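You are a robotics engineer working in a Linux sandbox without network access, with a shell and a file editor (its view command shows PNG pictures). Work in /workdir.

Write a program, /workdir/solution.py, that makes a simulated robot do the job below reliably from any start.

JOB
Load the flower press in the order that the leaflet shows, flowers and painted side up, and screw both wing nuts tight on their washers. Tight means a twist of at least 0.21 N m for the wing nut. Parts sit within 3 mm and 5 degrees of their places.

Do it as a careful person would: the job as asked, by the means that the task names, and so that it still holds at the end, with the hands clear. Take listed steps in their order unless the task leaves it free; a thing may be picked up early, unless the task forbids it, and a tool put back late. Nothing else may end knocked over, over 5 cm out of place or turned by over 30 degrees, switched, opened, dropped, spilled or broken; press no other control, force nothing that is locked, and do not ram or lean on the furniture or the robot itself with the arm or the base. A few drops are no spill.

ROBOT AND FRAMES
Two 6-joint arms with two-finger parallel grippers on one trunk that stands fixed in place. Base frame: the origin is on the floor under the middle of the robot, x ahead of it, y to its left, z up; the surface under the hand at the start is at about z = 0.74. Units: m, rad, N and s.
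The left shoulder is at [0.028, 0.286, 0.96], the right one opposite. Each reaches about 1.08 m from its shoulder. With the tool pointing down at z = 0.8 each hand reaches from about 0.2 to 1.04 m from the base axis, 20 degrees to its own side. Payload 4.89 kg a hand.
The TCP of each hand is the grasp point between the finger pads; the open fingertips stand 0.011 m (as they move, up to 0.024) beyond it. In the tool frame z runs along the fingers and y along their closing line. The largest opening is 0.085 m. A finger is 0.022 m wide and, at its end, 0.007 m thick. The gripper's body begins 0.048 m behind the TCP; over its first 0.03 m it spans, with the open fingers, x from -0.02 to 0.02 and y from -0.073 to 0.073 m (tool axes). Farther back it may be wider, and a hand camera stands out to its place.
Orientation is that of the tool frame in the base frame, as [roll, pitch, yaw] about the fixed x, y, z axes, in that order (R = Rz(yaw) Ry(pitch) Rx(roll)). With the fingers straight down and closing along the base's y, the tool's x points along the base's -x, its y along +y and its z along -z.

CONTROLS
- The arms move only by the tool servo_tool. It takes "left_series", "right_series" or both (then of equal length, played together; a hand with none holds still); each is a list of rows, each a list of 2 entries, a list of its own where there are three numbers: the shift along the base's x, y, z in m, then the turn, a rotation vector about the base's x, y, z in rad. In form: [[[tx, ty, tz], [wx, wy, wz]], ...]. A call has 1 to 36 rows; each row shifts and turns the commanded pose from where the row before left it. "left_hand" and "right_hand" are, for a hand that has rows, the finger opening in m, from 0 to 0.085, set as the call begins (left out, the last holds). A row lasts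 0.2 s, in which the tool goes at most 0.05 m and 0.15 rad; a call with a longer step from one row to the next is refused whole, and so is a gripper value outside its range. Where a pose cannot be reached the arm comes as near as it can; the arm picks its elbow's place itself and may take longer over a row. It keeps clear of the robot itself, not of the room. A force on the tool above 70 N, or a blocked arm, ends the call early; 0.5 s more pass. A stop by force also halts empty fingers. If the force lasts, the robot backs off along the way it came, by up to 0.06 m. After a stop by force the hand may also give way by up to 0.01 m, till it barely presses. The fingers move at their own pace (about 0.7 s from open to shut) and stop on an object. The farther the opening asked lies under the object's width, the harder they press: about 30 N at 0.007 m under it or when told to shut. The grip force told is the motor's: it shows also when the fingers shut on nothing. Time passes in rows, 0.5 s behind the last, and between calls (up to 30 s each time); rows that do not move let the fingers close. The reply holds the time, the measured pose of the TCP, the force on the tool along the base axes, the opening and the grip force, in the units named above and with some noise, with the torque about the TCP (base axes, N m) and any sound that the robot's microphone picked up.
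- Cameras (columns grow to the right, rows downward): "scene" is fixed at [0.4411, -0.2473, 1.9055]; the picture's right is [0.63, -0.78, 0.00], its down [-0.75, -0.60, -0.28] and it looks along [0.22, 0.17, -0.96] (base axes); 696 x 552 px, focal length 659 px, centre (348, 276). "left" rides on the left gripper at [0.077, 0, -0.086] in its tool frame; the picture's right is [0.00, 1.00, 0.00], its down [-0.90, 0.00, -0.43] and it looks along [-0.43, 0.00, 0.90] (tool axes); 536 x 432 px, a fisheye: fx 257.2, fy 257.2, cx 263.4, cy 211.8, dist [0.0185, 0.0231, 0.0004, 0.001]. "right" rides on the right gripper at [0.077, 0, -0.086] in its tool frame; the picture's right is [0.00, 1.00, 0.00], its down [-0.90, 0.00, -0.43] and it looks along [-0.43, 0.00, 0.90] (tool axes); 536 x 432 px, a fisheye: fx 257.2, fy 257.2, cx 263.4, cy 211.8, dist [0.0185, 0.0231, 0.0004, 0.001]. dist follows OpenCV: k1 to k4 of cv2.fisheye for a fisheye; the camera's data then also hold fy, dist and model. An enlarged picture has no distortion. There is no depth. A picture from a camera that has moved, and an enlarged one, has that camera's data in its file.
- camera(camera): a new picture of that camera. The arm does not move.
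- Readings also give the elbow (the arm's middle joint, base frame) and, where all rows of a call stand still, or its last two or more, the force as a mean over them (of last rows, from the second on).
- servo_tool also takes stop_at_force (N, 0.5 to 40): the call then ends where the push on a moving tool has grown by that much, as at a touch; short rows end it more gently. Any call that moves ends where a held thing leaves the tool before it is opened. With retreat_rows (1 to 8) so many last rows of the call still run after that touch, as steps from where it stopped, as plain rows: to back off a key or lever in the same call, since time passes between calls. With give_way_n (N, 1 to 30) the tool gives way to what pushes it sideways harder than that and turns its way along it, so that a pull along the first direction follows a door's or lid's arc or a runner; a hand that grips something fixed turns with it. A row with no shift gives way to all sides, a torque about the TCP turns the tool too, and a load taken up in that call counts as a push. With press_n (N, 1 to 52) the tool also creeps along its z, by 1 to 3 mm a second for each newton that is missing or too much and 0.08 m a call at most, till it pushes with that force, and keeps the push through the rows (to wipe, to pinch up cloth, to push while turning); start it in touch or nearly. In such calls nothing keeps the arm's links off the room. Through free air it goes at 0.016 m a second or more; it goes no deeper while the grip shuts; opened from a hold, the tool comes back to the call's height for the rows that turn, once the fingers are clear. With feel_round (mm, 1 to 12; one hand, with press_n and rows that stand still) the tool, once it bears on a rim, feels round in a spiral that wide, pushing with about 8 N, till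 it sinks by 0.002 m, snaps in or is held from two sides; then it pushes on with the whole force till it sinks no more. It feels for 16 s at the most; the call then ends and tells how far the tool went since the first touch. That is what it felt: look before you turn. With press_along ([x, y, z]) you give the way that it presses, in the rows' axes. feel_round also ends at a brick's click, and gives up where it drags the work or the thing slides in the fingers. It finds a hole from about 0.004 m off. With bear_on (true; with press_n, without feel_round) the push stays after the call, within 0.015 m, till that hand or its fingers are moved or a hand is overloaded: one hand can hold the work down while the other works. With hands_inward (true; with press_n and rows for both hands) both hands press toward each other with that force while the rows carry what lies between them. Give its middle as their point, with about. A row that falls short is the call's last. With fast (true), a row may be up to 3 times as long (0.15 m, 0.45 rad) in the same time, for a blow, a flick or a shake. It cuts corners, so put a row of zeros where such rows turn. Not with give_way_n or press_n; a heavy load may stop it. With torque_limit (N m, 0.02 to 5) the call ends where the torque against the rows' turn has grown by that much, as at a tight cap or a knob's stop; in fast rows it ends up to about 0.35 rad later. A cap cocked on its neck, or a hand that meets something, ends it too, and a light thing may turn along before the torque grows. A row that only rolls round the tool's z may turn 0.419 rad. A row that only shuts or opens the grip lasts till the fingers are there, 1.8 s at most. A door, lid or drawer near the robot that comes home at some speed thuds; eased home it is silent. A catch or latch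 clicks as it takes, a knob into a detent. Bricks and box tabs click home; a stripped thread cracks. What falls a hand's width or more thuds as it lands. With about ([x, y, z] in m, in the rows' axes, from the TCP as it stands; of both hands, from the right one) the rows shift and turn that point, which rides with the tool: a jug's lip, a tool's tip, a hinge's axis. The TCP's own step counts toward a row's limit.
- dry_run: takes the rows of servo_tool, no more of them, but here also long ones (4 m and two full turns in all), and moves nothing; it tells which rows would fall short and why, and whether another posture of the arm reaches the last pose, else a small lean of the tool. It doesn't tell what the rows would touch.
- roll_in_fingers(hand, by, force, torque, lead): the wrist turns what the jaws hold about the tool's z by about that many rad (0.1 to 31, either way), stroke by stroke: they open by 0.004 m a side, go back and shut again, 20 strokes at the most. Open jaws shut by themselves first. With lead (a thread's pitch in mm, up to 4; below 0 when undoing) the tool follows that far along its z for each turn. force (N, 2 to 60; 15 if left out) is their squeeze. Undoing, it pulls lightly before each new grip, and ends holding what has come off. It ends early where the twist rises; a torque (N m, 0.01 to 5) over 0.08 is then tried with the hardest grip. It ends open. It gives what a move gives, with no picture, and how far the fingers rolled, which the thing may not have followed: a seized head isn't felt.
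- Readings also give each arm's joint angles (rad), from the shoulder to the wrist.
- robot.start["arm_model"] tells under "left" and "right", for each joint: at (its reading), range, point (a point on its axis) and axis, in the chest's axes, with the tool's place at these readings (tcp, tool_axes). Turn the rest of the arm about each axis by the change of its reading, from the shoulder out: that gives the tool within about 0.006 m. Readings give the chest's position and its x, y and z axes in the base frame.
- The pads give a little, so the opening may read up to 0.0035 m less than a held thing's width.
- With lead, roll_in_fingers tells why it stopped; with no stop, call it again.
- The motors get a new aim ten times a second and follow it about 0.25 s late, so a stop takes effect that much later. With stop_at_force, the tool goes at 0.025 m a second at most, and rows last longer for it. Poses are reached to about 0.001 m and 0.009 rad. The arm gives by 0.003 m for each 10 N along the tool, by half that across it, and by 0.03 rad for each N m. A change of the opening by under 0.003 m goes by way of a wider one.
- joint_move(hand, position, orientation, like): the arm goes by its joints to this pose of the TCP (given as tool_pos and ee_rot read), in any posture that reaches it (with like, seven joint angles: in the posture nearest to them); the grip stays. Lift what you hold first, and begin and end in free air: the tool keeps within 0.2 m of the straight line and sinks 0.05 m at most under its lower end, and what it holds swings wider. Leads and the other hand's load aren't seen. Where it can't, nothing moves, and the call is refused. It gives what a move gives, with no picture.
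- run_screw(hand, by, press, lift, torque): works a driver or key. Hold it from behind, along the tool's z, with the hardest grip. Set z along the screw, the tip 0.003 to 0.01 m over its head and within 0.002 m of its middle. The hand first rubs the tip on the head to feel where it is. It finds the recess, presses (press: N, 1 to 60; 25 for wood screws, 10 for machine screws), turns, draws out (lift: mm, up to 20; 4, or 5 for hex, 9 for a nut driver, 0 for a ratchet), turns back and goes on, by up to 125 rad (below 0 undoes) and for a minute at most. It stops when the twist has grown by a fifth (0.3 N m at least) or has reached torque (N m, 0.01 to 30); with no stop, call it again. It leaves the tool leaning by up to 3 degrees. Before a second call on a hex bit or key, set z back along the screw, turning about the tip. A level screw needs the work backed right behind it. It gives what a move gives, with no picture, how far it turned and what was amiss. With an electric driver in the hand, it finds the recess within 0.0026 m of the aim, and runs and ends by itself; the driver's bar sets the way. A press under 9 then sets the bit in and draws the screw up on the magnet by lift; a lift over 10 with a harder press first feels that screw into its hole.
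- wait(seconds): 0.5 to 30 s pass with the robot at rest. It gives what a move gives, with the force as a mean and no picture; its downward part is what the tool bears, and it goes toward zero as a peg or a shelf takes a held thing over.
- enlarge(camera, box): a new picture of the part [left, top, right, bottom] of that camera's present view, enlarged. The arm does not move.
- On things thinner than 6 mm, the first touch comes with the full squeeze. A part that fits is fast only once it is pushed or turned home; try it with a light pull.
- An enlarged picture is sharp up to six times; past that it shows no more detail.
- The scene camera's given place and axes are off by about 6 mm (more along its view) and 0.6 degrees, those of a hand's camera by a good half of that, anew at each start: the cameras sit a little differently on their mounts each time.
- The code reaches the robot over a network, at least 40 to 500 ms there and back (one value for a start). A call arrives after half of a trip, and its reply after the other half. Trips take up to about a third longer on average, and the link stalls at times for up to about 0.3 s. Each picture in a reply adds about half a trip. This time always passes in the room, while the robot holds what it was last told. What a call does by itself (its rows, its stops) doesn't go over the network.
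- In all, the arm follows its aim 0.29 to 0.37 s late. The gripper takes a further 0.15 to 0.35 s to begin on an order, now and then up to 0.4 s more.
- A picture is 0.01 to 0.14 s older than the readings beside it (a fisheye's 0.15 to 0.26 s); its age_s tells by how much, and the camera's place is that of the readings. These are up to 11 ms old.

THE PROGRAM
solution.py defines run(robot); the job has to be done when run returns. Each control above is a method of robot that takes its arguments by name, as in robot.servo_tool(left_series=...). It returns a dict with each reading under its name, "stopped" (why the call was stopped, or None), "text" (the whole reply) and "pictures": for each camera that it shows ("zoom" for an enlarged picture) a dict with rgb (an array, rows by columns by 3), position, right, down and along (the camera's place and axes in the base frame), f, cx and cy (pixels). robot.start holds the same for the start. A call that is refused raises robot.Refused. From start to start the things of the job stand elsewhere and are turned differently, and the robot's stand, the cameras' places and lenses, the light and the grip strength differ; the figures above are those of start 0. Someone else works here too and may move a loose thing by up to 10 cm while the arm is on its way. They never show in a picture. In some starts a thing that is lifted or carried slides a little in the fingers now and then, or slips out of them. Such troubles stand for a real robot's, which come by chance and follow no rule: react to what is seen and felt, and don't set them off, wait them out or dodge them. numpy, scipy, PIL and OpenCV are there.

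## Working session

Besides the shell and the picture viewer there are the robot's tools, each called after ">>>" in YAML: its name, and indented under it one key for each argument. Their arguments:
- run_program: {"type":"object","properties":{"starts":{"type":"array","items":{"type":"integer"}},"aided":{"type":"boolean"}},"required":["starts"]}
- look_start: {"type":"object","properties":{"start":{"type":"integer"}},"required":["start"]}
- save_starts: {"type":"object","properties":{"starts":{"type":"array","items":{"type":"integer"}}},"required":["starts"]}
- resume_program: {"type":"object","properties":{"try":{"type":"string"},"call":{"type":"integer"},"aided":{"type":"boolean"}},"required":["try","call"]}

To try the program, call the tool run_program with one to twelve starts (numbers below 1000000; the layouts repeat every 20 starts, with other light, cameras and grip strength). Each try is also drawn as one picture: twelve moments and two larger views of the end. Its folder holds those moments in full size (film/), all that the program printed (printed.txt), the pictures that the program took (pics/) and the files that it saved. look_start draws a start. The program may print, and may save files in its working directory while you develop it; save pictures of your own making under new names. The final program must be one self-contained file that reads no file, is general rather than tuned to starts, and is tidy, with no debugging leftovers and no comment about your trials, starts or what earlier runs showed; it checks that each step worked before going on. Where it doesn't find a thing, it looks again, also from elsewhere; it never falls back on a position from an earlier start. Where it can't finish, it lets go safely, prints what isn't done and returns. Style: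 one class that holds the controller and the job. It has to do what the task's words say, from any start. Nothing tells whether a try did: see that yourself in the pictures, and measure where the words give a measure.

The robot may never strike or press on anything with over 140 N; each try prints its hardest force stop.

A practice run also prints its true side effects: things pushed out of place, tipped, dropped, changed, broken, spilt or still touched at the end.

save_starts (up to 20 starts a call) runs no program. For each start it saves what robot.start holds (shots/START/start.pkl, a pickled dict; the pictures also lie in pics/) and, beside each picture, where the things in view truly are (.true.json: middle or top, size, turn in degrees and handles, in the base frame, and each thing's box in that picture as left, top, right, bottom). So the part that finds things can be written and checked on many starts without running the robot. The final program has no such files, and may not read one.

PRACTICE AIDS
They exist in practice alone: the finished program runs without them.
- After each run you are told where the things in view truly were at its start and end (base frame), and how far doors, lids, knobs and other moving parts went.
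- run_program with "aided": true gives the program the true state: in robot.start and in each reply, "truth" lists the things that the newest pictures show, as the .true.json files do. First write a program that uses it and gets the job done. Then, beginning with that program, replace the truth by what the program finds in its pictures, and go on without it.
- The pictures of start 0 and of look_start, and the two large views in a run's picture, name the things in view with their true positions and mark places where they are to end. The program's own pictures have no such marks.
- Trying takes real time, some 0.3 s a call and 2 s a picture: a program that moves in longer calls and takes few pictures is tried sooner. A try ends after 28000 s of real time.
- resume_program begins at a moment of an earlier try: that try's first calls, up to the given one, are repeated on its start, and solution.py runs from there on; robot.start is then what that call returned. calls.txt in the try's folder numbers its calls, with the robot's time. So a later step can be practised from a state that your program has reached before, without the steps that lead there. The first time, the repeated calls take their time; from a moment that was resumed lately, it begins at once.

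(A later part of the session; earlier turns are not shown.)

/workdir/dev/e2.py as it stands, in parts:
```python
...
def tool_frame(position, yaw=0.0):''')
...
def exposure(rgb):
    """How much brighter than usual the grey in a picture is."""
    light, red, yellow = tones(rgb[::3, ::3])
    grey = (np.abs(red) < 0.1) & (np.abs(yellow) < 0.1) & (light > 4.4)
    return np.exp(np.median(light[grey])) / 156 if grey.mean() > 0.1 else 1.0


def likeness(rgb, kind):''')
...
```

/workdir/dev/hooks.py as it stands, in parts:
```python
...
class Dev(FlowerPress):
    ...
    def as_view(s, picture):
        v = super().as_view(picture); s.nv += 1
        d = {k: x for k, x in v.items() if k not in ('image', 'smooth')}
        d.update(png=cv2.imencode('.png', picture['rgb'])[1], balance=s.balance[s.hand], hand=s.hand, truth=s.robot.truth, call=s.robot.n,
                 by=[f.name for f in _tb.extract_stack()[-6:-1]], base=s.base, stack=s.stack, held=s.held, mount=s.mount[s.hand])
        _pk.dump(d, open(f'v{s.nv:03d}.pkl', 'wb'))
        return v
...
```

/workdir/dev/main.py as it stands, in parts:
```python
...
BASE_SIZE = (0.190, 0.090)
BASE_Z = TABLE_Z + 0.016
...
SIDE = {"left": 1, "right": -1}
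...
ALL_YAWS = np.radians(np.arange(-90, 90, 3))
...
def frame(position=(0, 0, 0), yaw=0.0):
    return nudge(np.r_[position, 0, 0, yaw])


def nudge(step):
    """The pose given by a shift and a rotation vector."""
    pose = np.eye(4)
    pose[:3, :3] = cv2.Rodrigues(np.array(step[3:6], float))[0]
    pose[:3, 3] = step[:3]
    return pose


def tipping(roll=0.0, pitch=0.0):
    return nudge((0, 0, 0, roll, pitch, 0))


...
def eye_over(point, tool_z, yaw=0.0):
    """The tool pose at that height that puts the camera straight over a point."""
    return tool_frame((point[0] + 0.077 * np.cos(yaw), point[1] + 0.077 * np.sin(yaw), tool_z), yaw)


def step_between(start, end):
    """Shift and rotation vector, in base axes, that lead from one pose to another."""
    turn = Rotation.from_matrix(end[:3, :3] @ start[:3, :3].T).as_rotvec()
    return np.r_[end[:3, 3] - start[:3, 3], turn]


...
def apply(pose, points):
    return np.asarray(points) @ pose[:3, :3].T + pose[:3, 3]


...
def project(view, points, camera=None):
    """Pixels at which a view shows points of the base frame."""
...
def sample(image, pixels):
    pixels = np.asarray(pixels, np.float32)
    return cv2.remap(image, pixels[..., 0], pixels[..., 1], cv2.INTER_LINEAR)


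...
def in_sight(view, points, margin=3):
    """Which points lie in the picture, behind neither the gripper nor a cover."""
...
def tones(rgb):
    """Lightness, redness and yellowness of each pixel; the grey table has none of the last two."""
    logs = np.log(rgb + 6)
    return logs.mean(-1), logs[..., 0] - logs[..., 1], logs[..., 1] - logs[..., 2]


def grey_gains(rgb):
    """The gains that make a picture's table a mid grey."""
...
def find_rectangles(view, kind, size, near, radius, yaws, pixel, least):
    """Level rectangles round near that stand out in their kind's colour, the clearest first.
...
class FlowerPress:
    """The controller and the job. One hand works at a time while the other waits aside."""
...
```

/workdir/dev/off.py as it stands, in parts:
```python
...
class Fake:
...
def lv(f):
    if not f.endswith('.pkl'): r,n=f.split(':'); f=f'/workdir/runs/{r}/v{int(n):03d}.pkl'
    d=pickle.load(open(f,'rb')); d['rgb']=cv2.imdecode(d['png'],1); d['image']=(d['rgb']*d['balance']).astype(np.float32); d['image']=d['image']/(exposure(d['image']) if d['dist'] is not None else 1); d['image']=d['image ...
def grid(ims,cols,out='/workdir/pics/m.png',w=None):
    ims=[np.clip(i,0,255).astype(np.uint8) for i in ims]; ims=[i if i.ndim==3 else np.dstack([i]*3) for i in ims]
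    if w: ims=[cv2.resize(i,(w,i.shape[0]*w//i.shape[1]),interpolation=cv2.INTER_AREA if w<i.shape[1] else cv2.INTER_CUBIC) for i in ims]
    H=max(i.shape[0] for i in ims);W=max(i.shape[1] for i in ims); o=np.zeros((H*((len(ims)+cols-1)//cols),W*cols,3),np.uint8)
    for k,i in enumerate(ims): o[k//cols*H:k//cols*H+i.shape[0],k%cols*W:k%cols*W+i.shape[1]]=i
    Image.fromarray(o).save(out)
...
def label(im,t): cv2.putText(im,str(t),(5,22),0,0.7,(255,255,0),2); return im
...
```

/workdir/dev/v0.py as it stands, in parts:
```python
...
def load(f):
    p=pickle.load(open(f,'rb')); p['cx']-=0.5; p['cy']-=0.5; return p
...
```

```bash
cd /workdir/dev; python3 - <<'EOF'
from off import *
ims=[]
for n in (1,9,10):
    v=lv(f'016_start23:{n}'); print(n,v['balance'],exposure(v['rgb']*v['balance']))
    ims+= [label(v['rgb'].copy(),n), v['image'], likeness(v['image'],'base')*255]
grid(ims,3,w=480)
v=lv('016_start23:9')
for p,c in islice(find_rectangles(v,'base',BASE_SIZE,np.array([0.63,0,BASE_Z]),0.28,ALL_YAWS,0.002,0.1),3): print(p[:3,3],c)
px=project(v,np.array([[0.71,-0.023,0.756],[0.55,0,0.74]])); print(px); im=v['image']
for x,y in px.astype(int): print([np.round(np.mean(t),2) for t in tones(im[y-4:y+4,x-4:x+4])])
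EOF
sed -n '/STEP setting on wing nut 1/,/STEP setting on wing nut 2/p' ../runs/016_start36/log.txt | grep -v "base\|bolt\|wing nut \[(" | cut -c1-200 | head -50
```

```text
1 [0.8841 0.843  0.848 ] 1.002445
9 [1.0357 1.0357 1.1417] 1.0
10 [1.0357 1.0357 1.1417] 0.7869647
[[245.9448 156.4355]
 [263.437   34.8232]]
[4.84, 0.16, 0.17]
[5.17, -0.16, -0.14]
[251 444s v82] STEP setting on wing nut 1
[257 456s v85] small wing nut [ 0.7558 -0.6191  0.7476] -0.629 support 0.98
[263 466s v89] small wing nut [ 0.7556 -0.6192  0.7479] -0.633 support 0.95
[272 482s v89] stopped: stopped in row 1 (right hand): the arm was blocked (forearm on something outside); the com [0.7562, -0.6008, 0.791]
[272 482s v89] SETBACK stopped in row 1 (right hand): the arm was blocked (forearm on something outside); the commanded pose is now the measured one
[276 489s v90] wing nut []
[281 497s v93] small wing nut [ 0.7559 -0.6192  0.7478] -0.632 support 0.95
[287 506s v97] small wing nut [ 0.7557 -0.6191  0.7479] -0.633 support 0.95
[294 521s v97] stopped: stopped in row 1 (right hand): the arm was blocked (forearm on something outside); the com [0.7577, -0.5997, 0.7925]
[294 521s v97] SETBACK stopped in row 1 (right hand): the arm was blocked (forearm on something outside); the commanded pose is now the measured one
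[298 528s v98] wing nut []
[303 536s v101] small wing nut [ 0.7559 -0.6192  0.7475] -0.632 support 0.95
[309 544s v105] small wing nut [ 0.7559 -0.6194  0.7476] -0.633 support 0.95
[315 558s v105] stopped: stopped in row 1 (right hand): the arm was blocked (forearm on something outside); the com [0.7559, -0.5995, 0.7911]
[315 558s v105] SETBACK stopped in row 1 (right hand): the arm was blocked (forearm on something outside); the commanded pose is now the measured one
[319 564s v106] wing nut []
[324 572s v109] small wing nut [ 0.7558 -0.6191  0.7475] -0.628 support 0.96
[330 582s v113] small wing nut [ 0.7556 -0.6191  0.7479] -0.633 support 0.95
[335 592s v113] settled 4 [ 0.5 -0.8 -0.8  2.3 -2.2 -3.1]
[336 594s v113] stopped: stopped in row 4 (right hand): the arm was blocked (forearm on something outside); the com [0.7569, -0.61, 0.7877]
[336 594s v113] take short 0.0138 along 0 lean 0.22
[339 599s v113] settled 1 [ 0.7  0.1 -0.5 -6.7  0.6  2.8]
[340 601s v113] take short 0.0028 along -0.009 lean 0.22
[343 606s v113] stopped: stopped in row 1 (right hand): the arm was blocked (forearm on something outside); the com [0.7653, -0.6029, 0.7962]
[343 606s v113] SETBACK stopped in row 1 (right hand): the arm was blocked (forearm on something outside); the commanded pose is now the measured one
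[347 613s v114] wing nut []
[352 621s v117] small wing nut [ 0.7563 -0.6183  0.7477] -0.714 support 0.95
[358 630s v121] small wing nut [ 0.7565 -0.6185  0.7477] -0.714 support 0.95
[361 639s v121] settled 2 [-0.4 -0.9 -1.3  1.6  4.6 -1. ]
[362 642s v121] stopped: stopped in row 5 (right hand): the arm was blocked (forearm on something outside); the com [0.7613, -0.6012, 0.7936]
[362 642s v121] take short 0.0199 along 0 lean 0.22
[365 647s v121] settled 1 [-0.1  0.3 -0.   1.4 -1.8 -2.4]
[366 649s v121] take short 0.0039 along -0.009 lean 0.22
[369 654s v121] stopped: stopped in row 1 (right hand): the arm was blocked (forearm on something outside); the com [0.7684, -0.6043, 0.7994]
[369 654s v121] SETBACK stopped in row 1 (right hand): the arm was blocked (forearm on something outside); the commanded pose is now the measured one
[373 661s v122] wing nut []
[378 669s v125] small wing nut [ 0.7575 -0.6176  0.7478] -0.739 support 0.82
[384 679s v129] small wing nut [ 0.7572 -0.6175  0.7477] -0.861 support 0.95
[386 686s v129] settled 1 [ 0.7  0.1 -0.9  3.3  0.5 -1.6]
[387 689s v129] stopped: stopped in row 5 (right hand): the arm was blocked (forearm on something outside); the com [0.7601, -0.5967, 0.7873]
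[387 689s v129] take short 0.0136 along 0 lean 0.22
[390 694s v129] settled 1 [ 0.4  0.1  0.1  0.8 -4.3 -1.3]
[391 696s v129] take short 0.0018 along -0.009 lean 0.22
[392 697s v129] grip 0.0028 25.5 [-0.2, 0.3, 1.3] [-9.    0.   30.39]
[395 702s v131] held [-9.    0.   30.39] [ -0. 173.   5.] support 0.0
[395 702s v131] board [ 0.1 -0.5  0. ] support 0.95
[396 705s v131] settled 1 [ 0.7  0.  -0.1 -0.8  0.9 -0.2]
[397 706s v131] stopped: stopped in row 4 (right hand): the force on the tool changed by as much as was asked; the  [0.6925, -0.1634, 0.8361]
[397 706s v131] in: short 0.0067
[398 724s v131] stopped: stopped in row 1 (right hand): it sank and bears again, or is held from two sides; the com [0.6916, -0.1678, 0.8285]
```

View /workdir/pics/m.png

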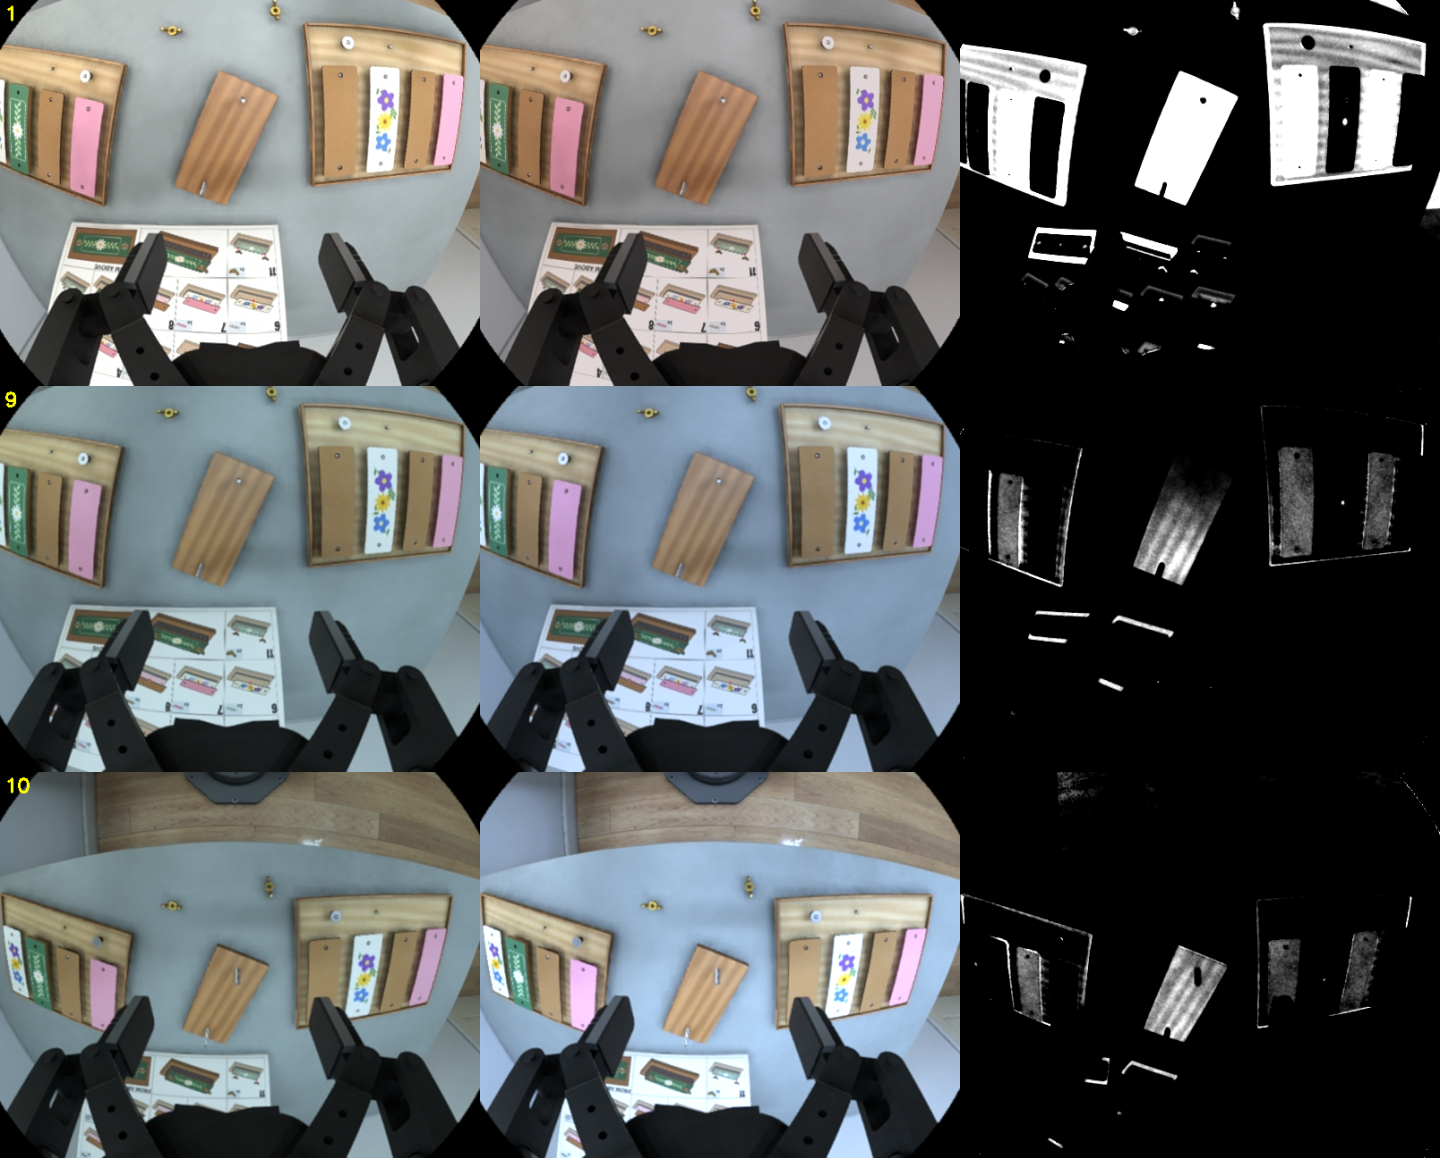

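```bash
cd /workdir; ls runs/016_start20 | grep -v "^v\|^ck"; ls runs/016_start20/film; grep -n "" runs/016_start20/calls.txt | sed -n 249,254p | cut -c1-400; python3 - <<'EOF'
import pickle,numpy as np
np.set_printoptions(suppress=True,precision=3)
st=pickle.load(open('shots/0/start.pkl','rb'))
m=st['arm_model']['right']
for k,v in m.items(): print(k,np.array(v))
EOF
```

```text
calls.txt
film
film.png
log.txt
pics
printed.txt
solution.py
00_0s.png
01_22s.png
02_49s.png
03_82s.png
04_106s.png
05_132s.png
06_165s.png
07_206s.png
08_257s.png
09_364s.png
10_454s.png
11_538s.png
249:249 368.7 s camera
250:250 368.9 s enlarge
251:251 371.8 s servo_tool
252:252 373.1 s servo_tool
253:253 374.6 s servo_tool
254:254 378.1 s servo_tool
at [-0.053  0.047  0.     1.827  1.874  1.571 -0.053]
range [[-2.967  2.967]
 [-1.658  1.955]
 [ 0.     0.   ]
 [ 0.035  2.862]
 [-1.152  4.765]
 [-2.967  2.967]
 [-3.054  3.054]]
point [[ 0.06  -0.42   0.   ]
 [ 0.067 -0.282  0.   ]
 [ 0.067 -0.282  0.   ]
 [ 0.08  -0.414  0.424]
 [ 0.454 -0.434  0.307]
 [ 0.461 -0.307  0.307]
 [ 0.561 -0.312  0.207]]
axis [[ 0.     0.     1.   ]
 [ 0.053  0.999  0.   ]
 [ 0.     0.     0.   ]
 [ 0.053  0.999  0.   ]
 [-0.053 -0.999  0.   ]
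 [-0.999  0.053 -0.   ]
 [ 0.     0.    -1.   ]]
slides [False False False False False False False]
tcp [ 0.561 -0.312  0.065]
tool_axes [[-1.  0. -0.]
 [ 0.  1.  0.]
 [ 0.  0. -1.]]
```

View /workdir/runs/016_start20/film.png

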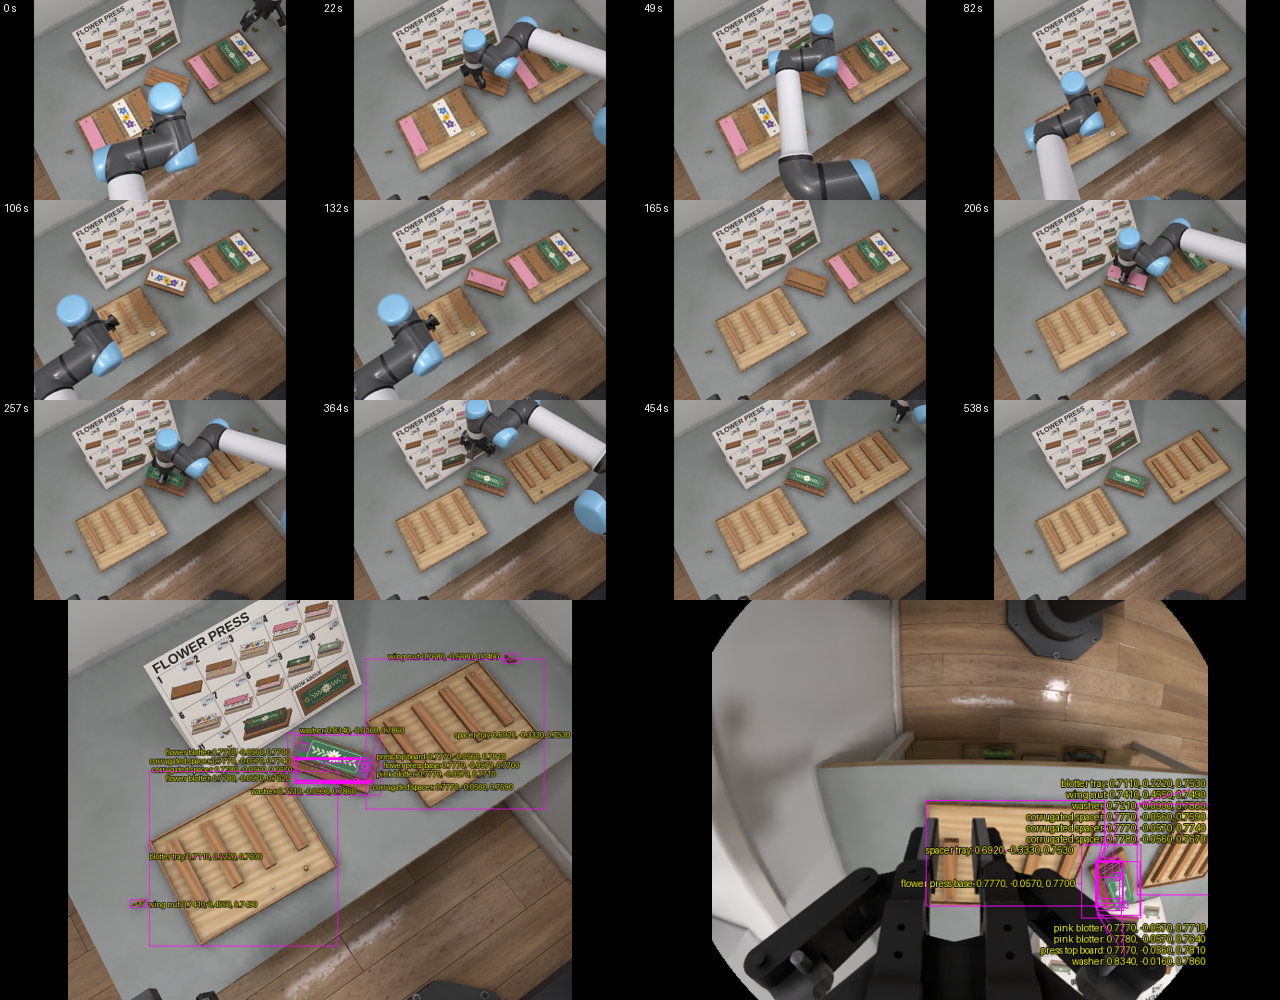

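```bash
cd /workdir/dev; python3 - <<'EOF'
from off import *
ims=[label(lv(f'016_start20:{n}')['rgb'].copy(),n) for n in (82,83)]+[label(lv(f'016_start36:{n}')['rgb'].copy(),n) for n in (83,84)]
ims+=[np.array(Image.open('/workdir/runs/016_start20/film/10_454s.png').convert('RGB')),np.array(Image.open('/workdir/shots/16/pics/000_scene.png').convert('RGB'))]
grid(ims,2,w=700)
EOF
ls /workdir/shots/16/pics
```

```text
000_left.json
000_left.png
000_left.true.json
000_right.json
000_right.png
000_right.true.json
000_scene.json
000_scene.png
000_scene.true.json
```

View /workdir/pics/m.png

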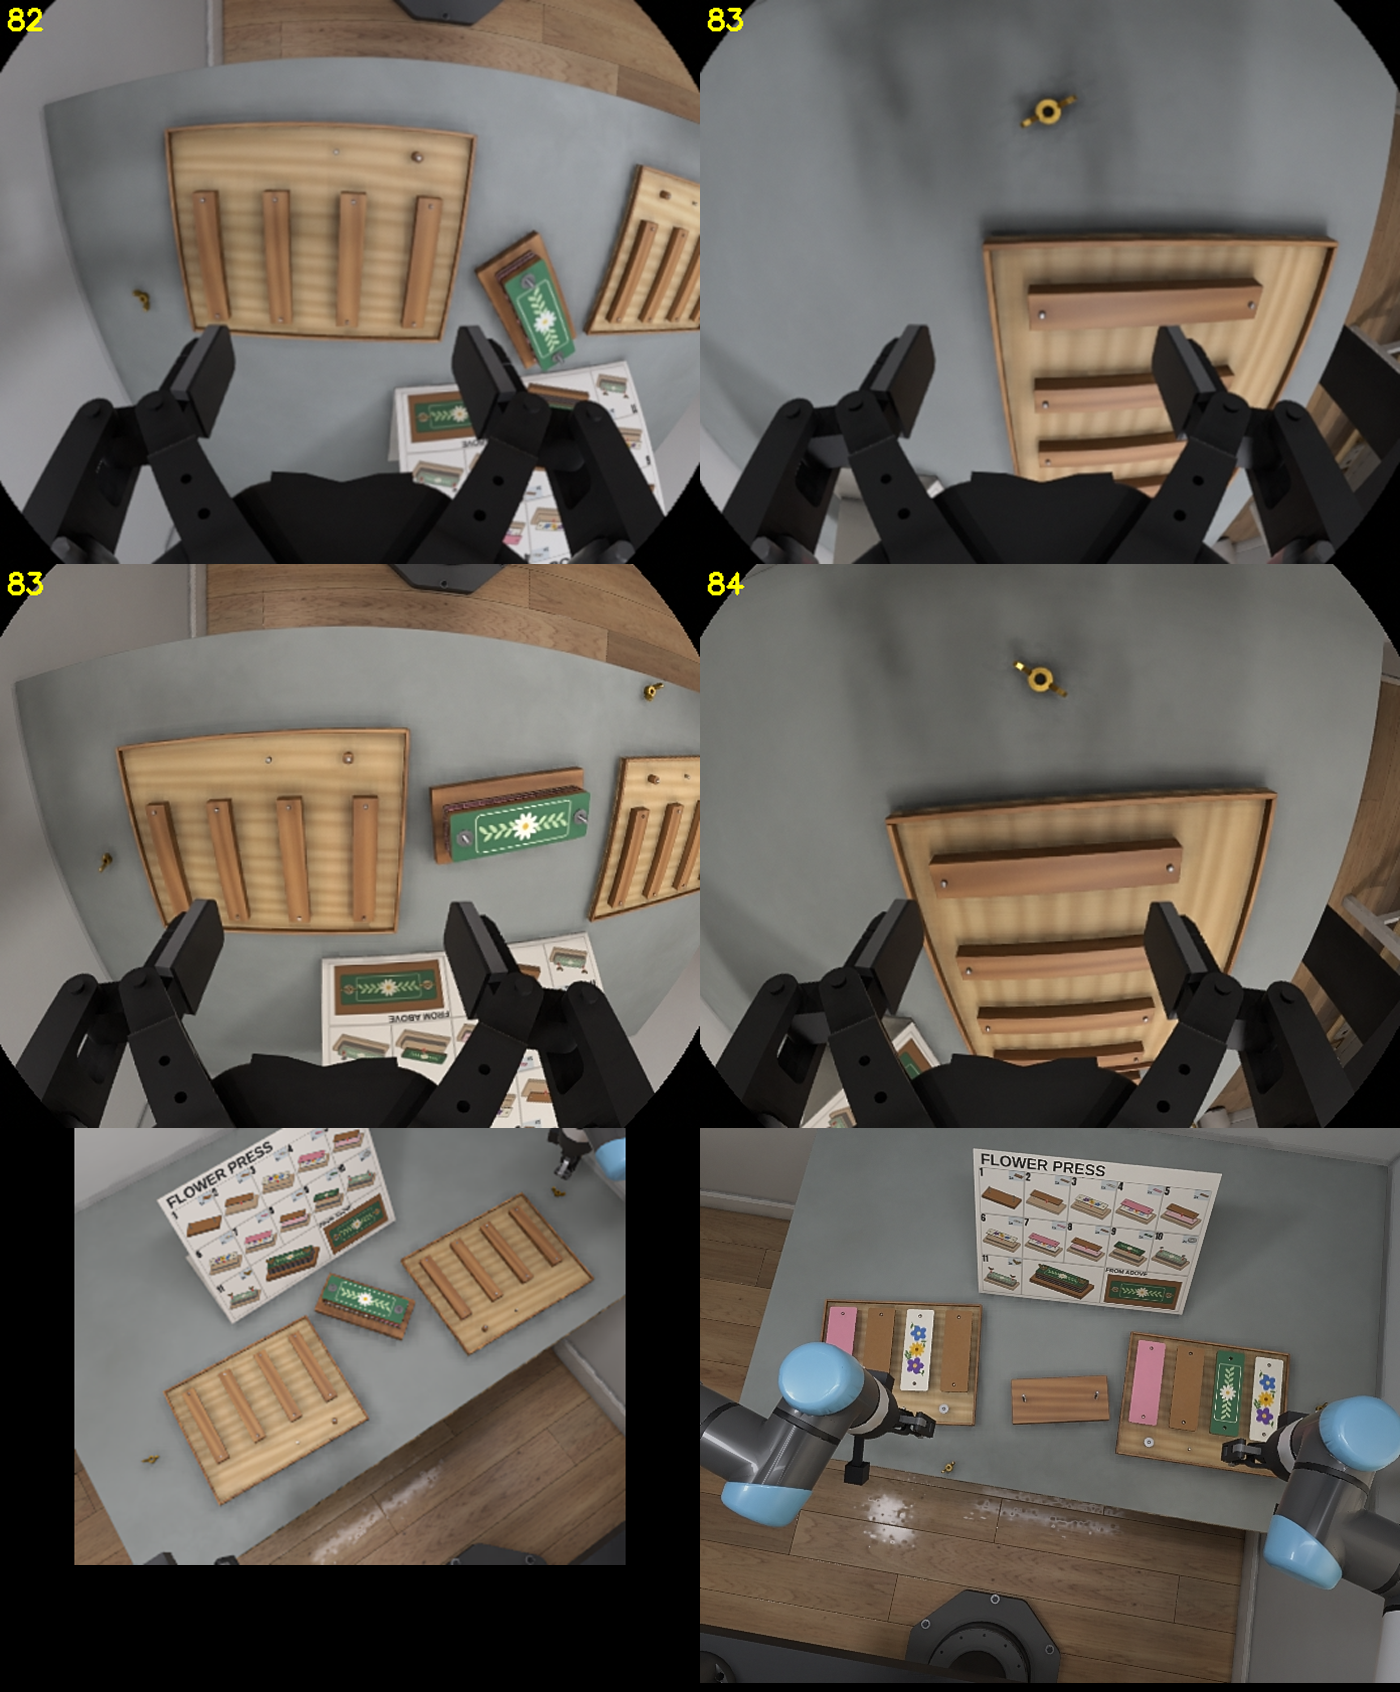

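```bash
cd /workdir/dev; cat > t17.py <<'EOF'
from off import *
from scipy.optimize import least_squares
st=pickle.load(open('/workdir/shots/0/start.pkl','rb')); m=st['arm_model']['right']; C=np.array(st['chest position'])
def fk(q):
    T=np.eye(4); pts=[]
    for k in range(7):
        p=np.array(m['point'][k])+C; pts.append(apply(T,p))
        T=T@frame(p)@nudge(np.r_[0,0,0,np.array(m['axis'][k])*(q[k]-m['at'][k])])@frame(-p)
    t=frame(np.array(m['tcp'])+C); t[:3,:3]=np.array(m['tool_axes']).T
    return T@t,np.array(pts)
def ik(P):
    r=least_squares(lambda q:np.r_[step_between(fk(q)[0],P),q[2]],m['at']); return r.x,fk(r.x)[1]
def back(v,px,z=0.74):
    r=least_squares(lambda p:project(v,np.r_[p,z])-px,v['camera'][:2,3]); return r.x
if __name__=='__main__':
    for name,P in (('vertical -0.545',tool_frame((0.768,-0.545,0.845))),('lean 20',frame((0.7693,-0.5582,0.7978))@tipping(-0.22)@tool_frame((0,0,0),0.427)),
               ('lean 36',frame((0.756,-0.60,0.79))@tipping(-0.22)@tool_frame((0,0,0),-0.63)),('look 20',eye_over((0.768,-0.568),0.845,1.5)),('look36',eye_over((0.756,-0.619),0.845,1.5)),
               ('flower 16',tool_frame((0.753,-0.508,0.78))),('flower 2',tool_frame((0.671,-0.539,0.78))),('flower 14',tool_frame((0.685,-0.551,0.78))),('lean 30',frame((0.609,-0.545,0.78))@tipping(-0.22)@tool_frame((0,0,0),-1.5))):
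        q,p=ik(P); print(name,np.round(q,2),'elbow',p[3],'w1',p[4],'w2',p[5])
    v=lv('016_start20:82'); s=536/700
    for px in ((45,105),(60,210),(90,300),(130,400)): print(back(v,np.array(px)*s))
    for px in ((215,10),(215,60)): print('wall foot',back(v,np.array(px)*s,0.0))
    v=lv('016_start36:83')
    for px in ((15,120),(35,240),(70,340)): print(back(v,np.array(px)*s))
    for px in ((200,10),(200,60)): print('wall foot',back(v,np.array(px)*s,0.0))
EOF
python3 t17.py
```

```text
vertical -0.545 [-0.36  0.69  0.    1.42  2.11  1.57 -0.36] elbow [ 0.3149 -0.5091  1.2883] w1 [ 0.6295 -0.6283  1.087 ] w2 [ 0.6745 -0.5096  1.087 ]
lean 20 [-0.31  0.76 -0.    1.47  2.3   1.78 -0.74] elbow [ 0.341  -0.5022  1.2682] w1 [ 0.6357 -0.5961  1.0272] w2 [ 0.6742 -0.4751  1.0272]
lean 36 [-0.37  0.76  0.    1.5   2.34  1.78  0.25] elbow [ 0.3355 -0.5198  1.2679] w1 [ 0.6171 -0.6294  1.0181] w2 [ 0.6631 -0.511   1.0181]
look 20 [-0.29  0.68  0.    1.43  2.11  1.57 -1.79] elbow [ 0.3196 -0.4895  1.2894] w1 [ 0.6416 -0.5846  1.087 ] w2 [ 0.6775 -0.4628  1.087 ]
look36 [-0.36  0.67 -0.    1.45  2.12  1.57 -1.86] elbow [ 0.3105 -0.5074  1.2922] w1 [ 0.623  -0.6256  1.087 ] w2 [ 0.6679 -0.5068  1.087 ]
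flower 16 [-0.32  0.74 -0.    1.53  2.27  1.57 -0.32] elbow [ 0.3335 -0.5031  1.2746] w1 [ 0.6182 -0.5972  1.022 ] w2 [ 0.658  -0.4766  1.022 ]
flower 2 [-0.41  0.6  -0.    1.79  2.39  1.57 -0.41] elbow [ 0.2844 -0.5098  1.3097] w1 [ 0.5287 -0.6157  1.022 ] w2 [ 0.5792 -0.4992  1.022 ]
flower 14 [-0.42  0.63 -0.    1.74  2.37  1.57 -0.42] elbow [ 0.2922 -0.5155  1.303 ] w1 [ 0.5421 -0.6265  1.022 ] w2 [ 0.5936 -0.5104  1.022 ]
lean 30 [-0.38  0.52 -0.    2.01  2.61  1.78  1.12] elbow [ 0.2596 -0.4911  1.3285] w1 [ 0.4697 -0.5738  1.008 ] w2 [ 0.5162 -0.4557  1.008 ]
[ 0.5011 -0.6728]
[ 0.6392 -0.6803]
[ 0.7758 -0.6735]
[ 0.9787 -0.6792]
wall foot [ 0.1644 -0.7054]
wall foot [ 0.3341 -0.7088]
[ 0.5052 -0.7252]
[ 0.673  -0.7367]
[ 0.8441 -0.7382]
wall foot [ 0.1459 -0.7556]
wall foot [ 0.3171 -0.757 ]
```

```bash
cd /workdir/dev; python3 - <<'EOF'
from off import *
ims=[]
for f in ('016_start20:82','016_start36:83','016_start30:90','016_start35:100'):
    try:
        v=lv(f)
    except Exception as e: print(e); continue
    # rectify toward the right-hand wall
    ys=np.linspace(0.1,1.3,600); zs=np.linspace(1.1,0.4,350)
    y={'20':-0.707,'36':-0.756,'30':-0.74,'35':-0.72}[f[9:11]]
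    P=np.stack(np.broadcast_arrays(ys[None,:],y,zs[:,None]),-1)
    ims.append(label(np.clip(sample(v['image'],project(v,P))*1.2,0,255).astype(np.uint8),f))
im=np.array(Image.open('/workdir/runs/016_start20/film.png').convert('RGB'))[600:,700:1220]
ims.append(im)
grid(ims,2)
EOF
```

```text
(no output)
```

View /workdir/pics/m.png

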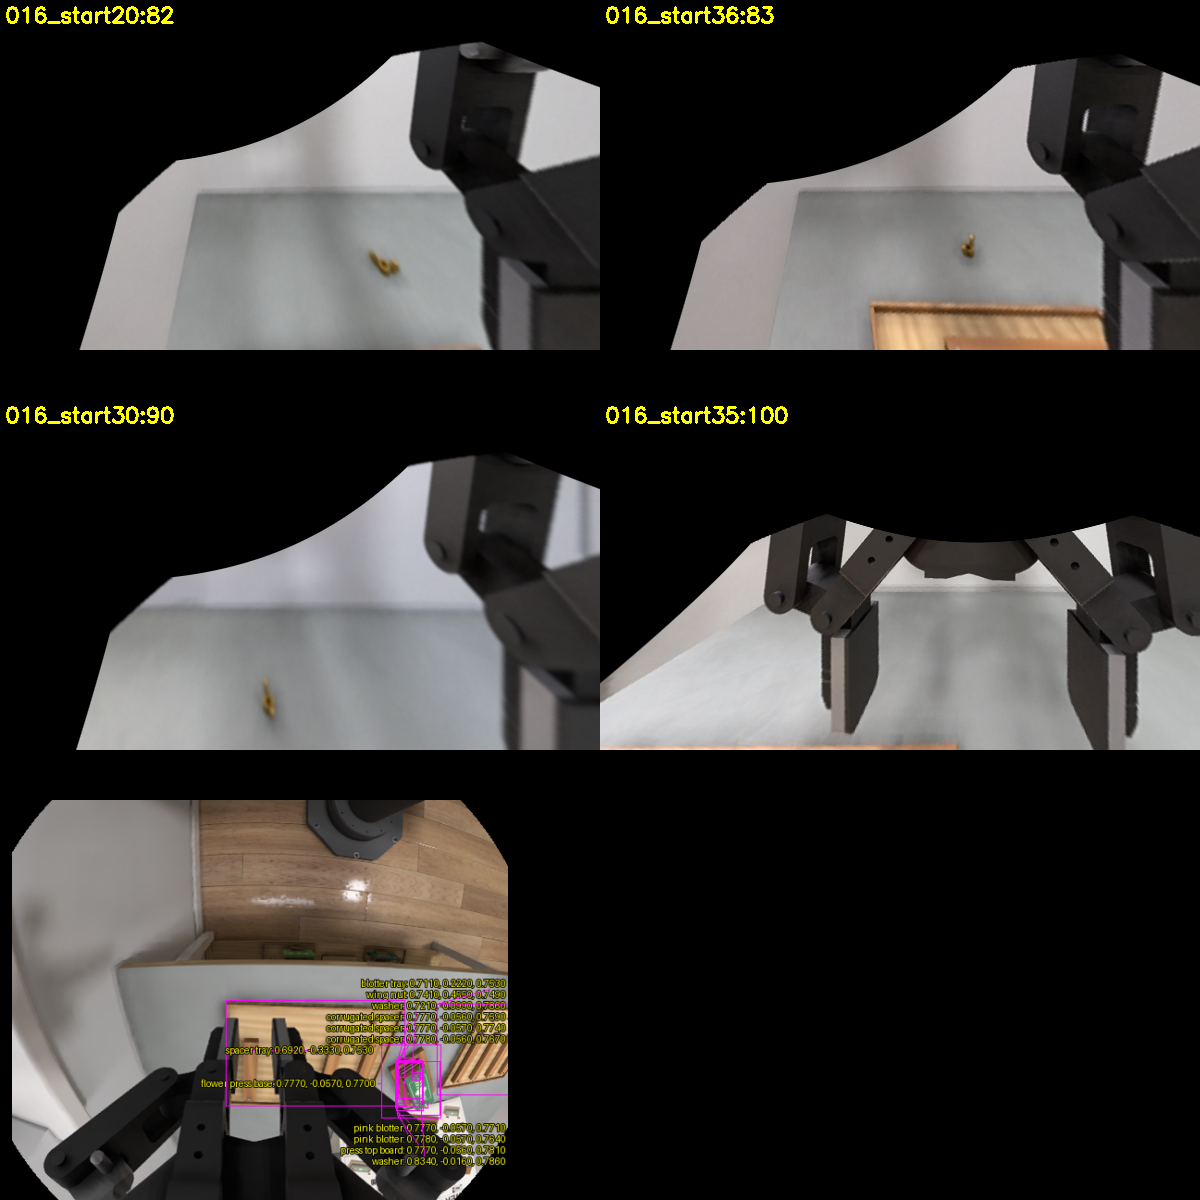

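>>> save_starts:
  starts: [23,100,101,102,103,104,105,106,107,108,109,110,111,112,113,114,115,116,117,118]

```text
shots/23: start.pkl, pics/000_scene.true.json, pics/000_right.true.json, pics/000_left.true.json
shots/100: start.pkl, pics/000_scene.true.json, pics/000_right.true.json, pics/000_left.true.json
shots/101: start.pkl, pics/000_scene.true.json, pics/000_right.true.json, pics/000_left.true.json
shots/102: start.pkl, pics/000_scene.true.json, pics/000_right.true.json, pics/000_left.true.json
shots/103: start.pkl, pics/000_scene.true.json, pics/000_right.true.json, pics/000_left.true.json
shots/104: start.pkl, pics/000_scene.true.json, pics/000_right.true.json, pics/000_left.true.json
shots/105: start.pkl, pics/000_scene.true.json, pics/000_right.true.json, pics/000_left.true.json
shots/106: start.pkl, pics/000_scene.true.json, pics/000_right.true.json, pics/000_left.true.json
shots/107: start.pkl, pics/000_scene.true.json, pics/000_right.true.json, pics/000_left.true.json
shots/108: start.pkl, pics/000_scene.true.json, pics/000_right.true.json, pics/000_left.true.json
shots/109: start.pkl, pics/000_scene.true.json, pics/000_right.true.json, pics/000_left.true.json
shots/110: start.pkl, pics/000_scene.true.json, pics/000_right.true.json, pics/000_left.true.json
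shots/111: start.pkl, pics/000_scene.true.json, pics/000_right.true.json, pics/000_left.true.json
shots/112: start.pkl, pics/000_scene.true.json, pics/000_right.true.json, pics/000_left.true.json
shots/113: start.pkl, pics/000_scene.true.json, pics/000_right.true.json, pics/000_left.true.json
shots/114: start.pkl, pics/000_scene.true.json, pics/000_right.true.json, pics/000_left.true.json
shots/115: start.pkl, pics/000_scene.true.json, pics/000_right.true.json, pics/000_left.true.json
shots/116: start.pkl, pics/000_scene.true.json, pics/000_right.true.json, pics/000_left.true.json
shots/117: start.pkl, pics/000_scene.true.json, pics/000_right.true.json, pics/000_left.true.json
shots/118: start.pkl, pics/000_scene.true.json, pics/000_right.true.json, pics/000_left.true.json
```

```bash
cd /workdir
for s in 34 35 36 29; do echo == $s; sed -n '/STEP checking/,$p' runs/016_start$s/log.txt | grep "twist\|stroke\|base\|small" | cut -c1-150; done
```

```text
== 34
[536 904s v133] base [ 0.6306 -0.1001  0.756 ] -0.1177 support 1.0 3
[537 904s v134] small wing nut [ 0.5614 -0.0917  0.7948] -0.141 support 0.96
[542 914s v134] stroke 0.0003 [0.5614, -0.0919, 0.8192] -0.29 0.0058 [-0.5, -0.1, 1.3] [-0.02, -0.01, 0.01]
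[543 916s v134] twist [0.2] 0.0004 -0.53 0.0078 [-4.6, -2.5, 21.5]
[548 923s v134] twist [0.43, 0.42, 0.38, 0.36, 0.34] -0.0001 -0.73 0.0113 [-0.6, -3.6, 20.8]
== 35
[648 1220s v163] base [ 0.7276 -0.0044  0.756 ] -0.2352 support 1.0 3
[649 1220s v164] small wing nut [0.6598 0.0119 0.7947] 0.777 support 0.92
[653 1231s v164] stroke 0.0004 [0.6602, 0.0124, 0.8193] 0.57 0.0069 [-0.7, -0.2, 2.1] [0.02, 0.0, 0.1]
[658 1238s v164] twist [0.47, 0.4, 0.36, 0.32, 0.31] -0.0002 0.33 0.0113 [-5.8, -3.7, 21.8]
== 36
[626 1257s v169] base [ 0.6796 -0.0939  0.756 ] -1.776 support 1.0 3
[627 1257s v170] small wing nut [ 0.694  -0.0255  0.7949] 1.161 support 0.83
[632 1269s v170] stroke 0.0003 [0.6952, -0.0256, 0.8192] 0.97 0.0067 [0.5, 0.1, 2.4] [0.05, 0.02, 0.09]
[637 1276s v170] twist [0.49, 0.42, 0.4, 0.33, 0.34] -0.0004 0.73 0.0106 [-4.8, 1.5, 20.3]
== 29
[487 846s v133] base [ 0.6173 -0.0468  0.756 ] -0.0484 support 1.0 3
[488 846s v134] small wing nut [ 0.5476 -0.0433  0.7946] -0.664 support 0.89
[492 856s v134] stroke 0.0004 [0.5479, -0.0434, 0.8193] -0.88 0.0075 [-1.2, 0.1, 2.2] [0.02, 0.02, 0.14]
[497 862s v134] twist [0.49, 0.44, 0.36, 0.31, 0.28] -0.0006 -1.12 0.0115 [-2.9, 2.2, 21.9]
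```

```bash
cd /workdir/dev; cat > t18.py <<'EOF'
from off import *
import os
def mode_gains(rgb):
    rgb=rgb.astype(np.float32)
    height,width=rgb.shape[:2]
    part=rgb[:height*3//5,width//5:-width//5]
    light,red,yellow=tones(part)
    bright=light>4.3
    counts,reds,yellows=np.histogram2d(red[bright],yellow[bright],60,[(-0.3,0.3)]*2)
    counts=cv2.GaussianBlur(counts,(0,0),1.5)*np.exp(-(reds[:-1,None]+yellows[:-1])/K)
    i,j=np.unravel_index(counts.argmax(),counts.shape)
    grey=bright&(np.hypot(red-reds[i]-0.005,yellow-yellows[j]-0.005)<0.06)
    return (145/np.median(part[grey],axis=0)).astype(np.float32)
rows=[];ims=[]
for i in sorted(map(int,os.listdir('/workdir/shots'))):
    st=pickle.load(open(f'/workdir/shots/{i}/start.pkl','rb'))
    j=FlowerPress(Fake(st))
    for hand in SIDE:
        j.hand=hand; j.balance[hand]=np.ones(3,np.float32); p=st['pictures'][hand]; v=j.as_view(p)
        tr=json.load(open(f'/workdir/shots/{i}/pics/000_{hand}.true.json'))
        tr=tr if isinstance(tr,list) else tr.get('things',tr.get('truth'))
        P=np.stack(np.broadcast_arrays(np.linspace(.47,.85,60)[:,None],np.linspace(-.55,.45,100)[None],0.74),-1).reshape(-1,3)
        px=project(v,P); ok=in_sight(v,P)
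        for t in tr:
            l,tp,r,b=t['box']; ok&=~((px[:,0]>l-4)&(px[:,0]<r+4)&(px[:,1]>tp-4)&(px[:,1]<b+4))
        c=np.median(sample(p['rgb'].astype(np.float32),px[ok][None])[0],0) if ok.sum()>30 else np.full(3,np.nan)
        true=np.array(tones(c)); row=[i,ok.sum(),*true]
        for K in (1e9,0.25,0.12):
            row+=list(np.array(tones(145/mode_gains(p['rgb'])))[1:]-true[1:])
        row+=list(np.array(tones(145/grey_gains(p['rgb'])))[1:]-true[1:])
        rows.append(row)
R=np.array(rows); np.set_printoptions(precision=2)
print('true range',np.nanmin(R[:,2:5],0),np.nanmax(R[:,2:5],0),np.nanstd(R[:,2:5],0),np.nanmean(R[:,2:5],0))
print(R[np.nanmax(np.abs(R[:,5:]),1)>0.035])
EOF
python3 t18.py 2>&1 | tail -40
```

```text
Traceback (most recent call last):
  File "/workdir/dev/t18.py", line 25, in <module>
    l,tp,r,b=t['box']; ok&=~((px[:,0]>l-4)&(px[:,0]<r+4)&(px[:,1]>tp-4)&(px[:,1]<b+4))
             ~^^^^^^^
KeyError: 'box'
```

```bash
cd /workdir/dev; head -c 700 ../shots/100/pics/000_left.true.json; echo; sed -i "s/t\['box'\]/[x for k,x in t.items() if 'box' in k or k=='pixels'][0]/" t18.py; python3 t18.py 2>&1 | tail -40
```

```text
{"time_s": 0.0, "things": [{"name": "flower press base", "centre": [0.777, -0.057, 0.77], "size": [0.19, 0.09, 0.061], "yaw": 37.0, "tilt": 0, "foot_top_z": [0.74, 0.801], "box": [136, 209, 228, 294]}, {"name": "corrugated spacer", "centre": [0.726, 0.104, 0.764], "size": [0.168, 0.054, 0.004], "yaw": -3.0, "tilt": 0, "foot_top_z": [0.762, 0.766], "box": [242, 196, 276, 274]}, {"name": "flower blotter", "centre": [0.73, 0.182, 0.763], "size": [0.168, 0.054, 0.002], "yaw": -3.0, "tilt": 0, "foot_top_z": [0.762, 0.764], "box": [280, 198, 318, 275]}, {"name": "pink blotter", "centre": [0.719, -0.217, 0.763], "size": [0.168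, 0.054, 0.002], "yaw": -2.0, "tilt": 0, "foot_top_z": [0.762, 0.764], "b
Traceback (most recent call last):
  File "/workdir/dev/t18.py", line 25, in <module>
    l,tp,r,b=[x for k,x in t.items() if 'box' in k or k=='pixels'][0]; ok&=~((px[:,0]>l-4)&(px[:,0]<r+4)&(px[:,1]>tp-4)&(px[:,1]<b+4))
             ~~~~~~~~~~~~~~~~~~~~~~~~~~~~~~~~~~~~~~~~~~~~~~~~~~~~~^^^
IndexError: list index out of range
```

```bash
cd /workdir/dev; sed -i "s/l,tp,r,b=\[x for k,x in t.items() if 'box' in k or k=='pixels'\]\[0\]/l,tp,r,b=t.get('box',(0,0,0,0))/" t18.py; python3 t18.py 2>&1 | tail -40
```

```text
true range [ 4.53 -0.17 -0.09] [5.23 0.15 0.15] [0.14 0.05 0.03] [ 5.   -0.01  0.02]
[[   8.   1927.      5.03    0.05    0.02   -0.04    0.     -0.04    0.     -0.04    0.     -0.04    0.  ]
 [  12.   1253.      4.54    0.15    0.15   -0.18   -0.16   -0.18   -0.16   -0.18   -0.16   -0.18   -0.17]
 [  12.   2612.      4.82    0.13    0.04   -0.13   -0.04   -0.13   -0.04   -0.13   -0.04   -0.13   -0.04]
 [  19.   1902.      4.85    0.01    0.04   -0.05   -0.01   -0.05   -0.01   -0.05   -0.01   -0.04    0.  ]
 [  23.    643.      5.13   -0.17   -0.06    0.     -0.01    0.     -0.01    0.     -0.01    0.17    0.15]
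 [ 100.   1647.      5.13   -0.16   -0.09   -0.03   -0.01   -0.03   -0.01   -0.03   -0.01    0.17    0.2 ]
 [ 108.   1988.      4.88    0.05    0.07   -0.04   -0.     -0.04   -0.     -0.04   -0.     -0.03   -0.01]
 [ 112.   1319.      4.87    0.09    0.06   -0.11   -0.07   -0.11   -0.07   -0.11   -0.07   -0.11   -0.08]
 [ 112.   2337.      4.81    0.07    0.04   -0.08   -0.04   -0.08   -0.04   -0.08   -0.04   -0.08   -0.05]]
```

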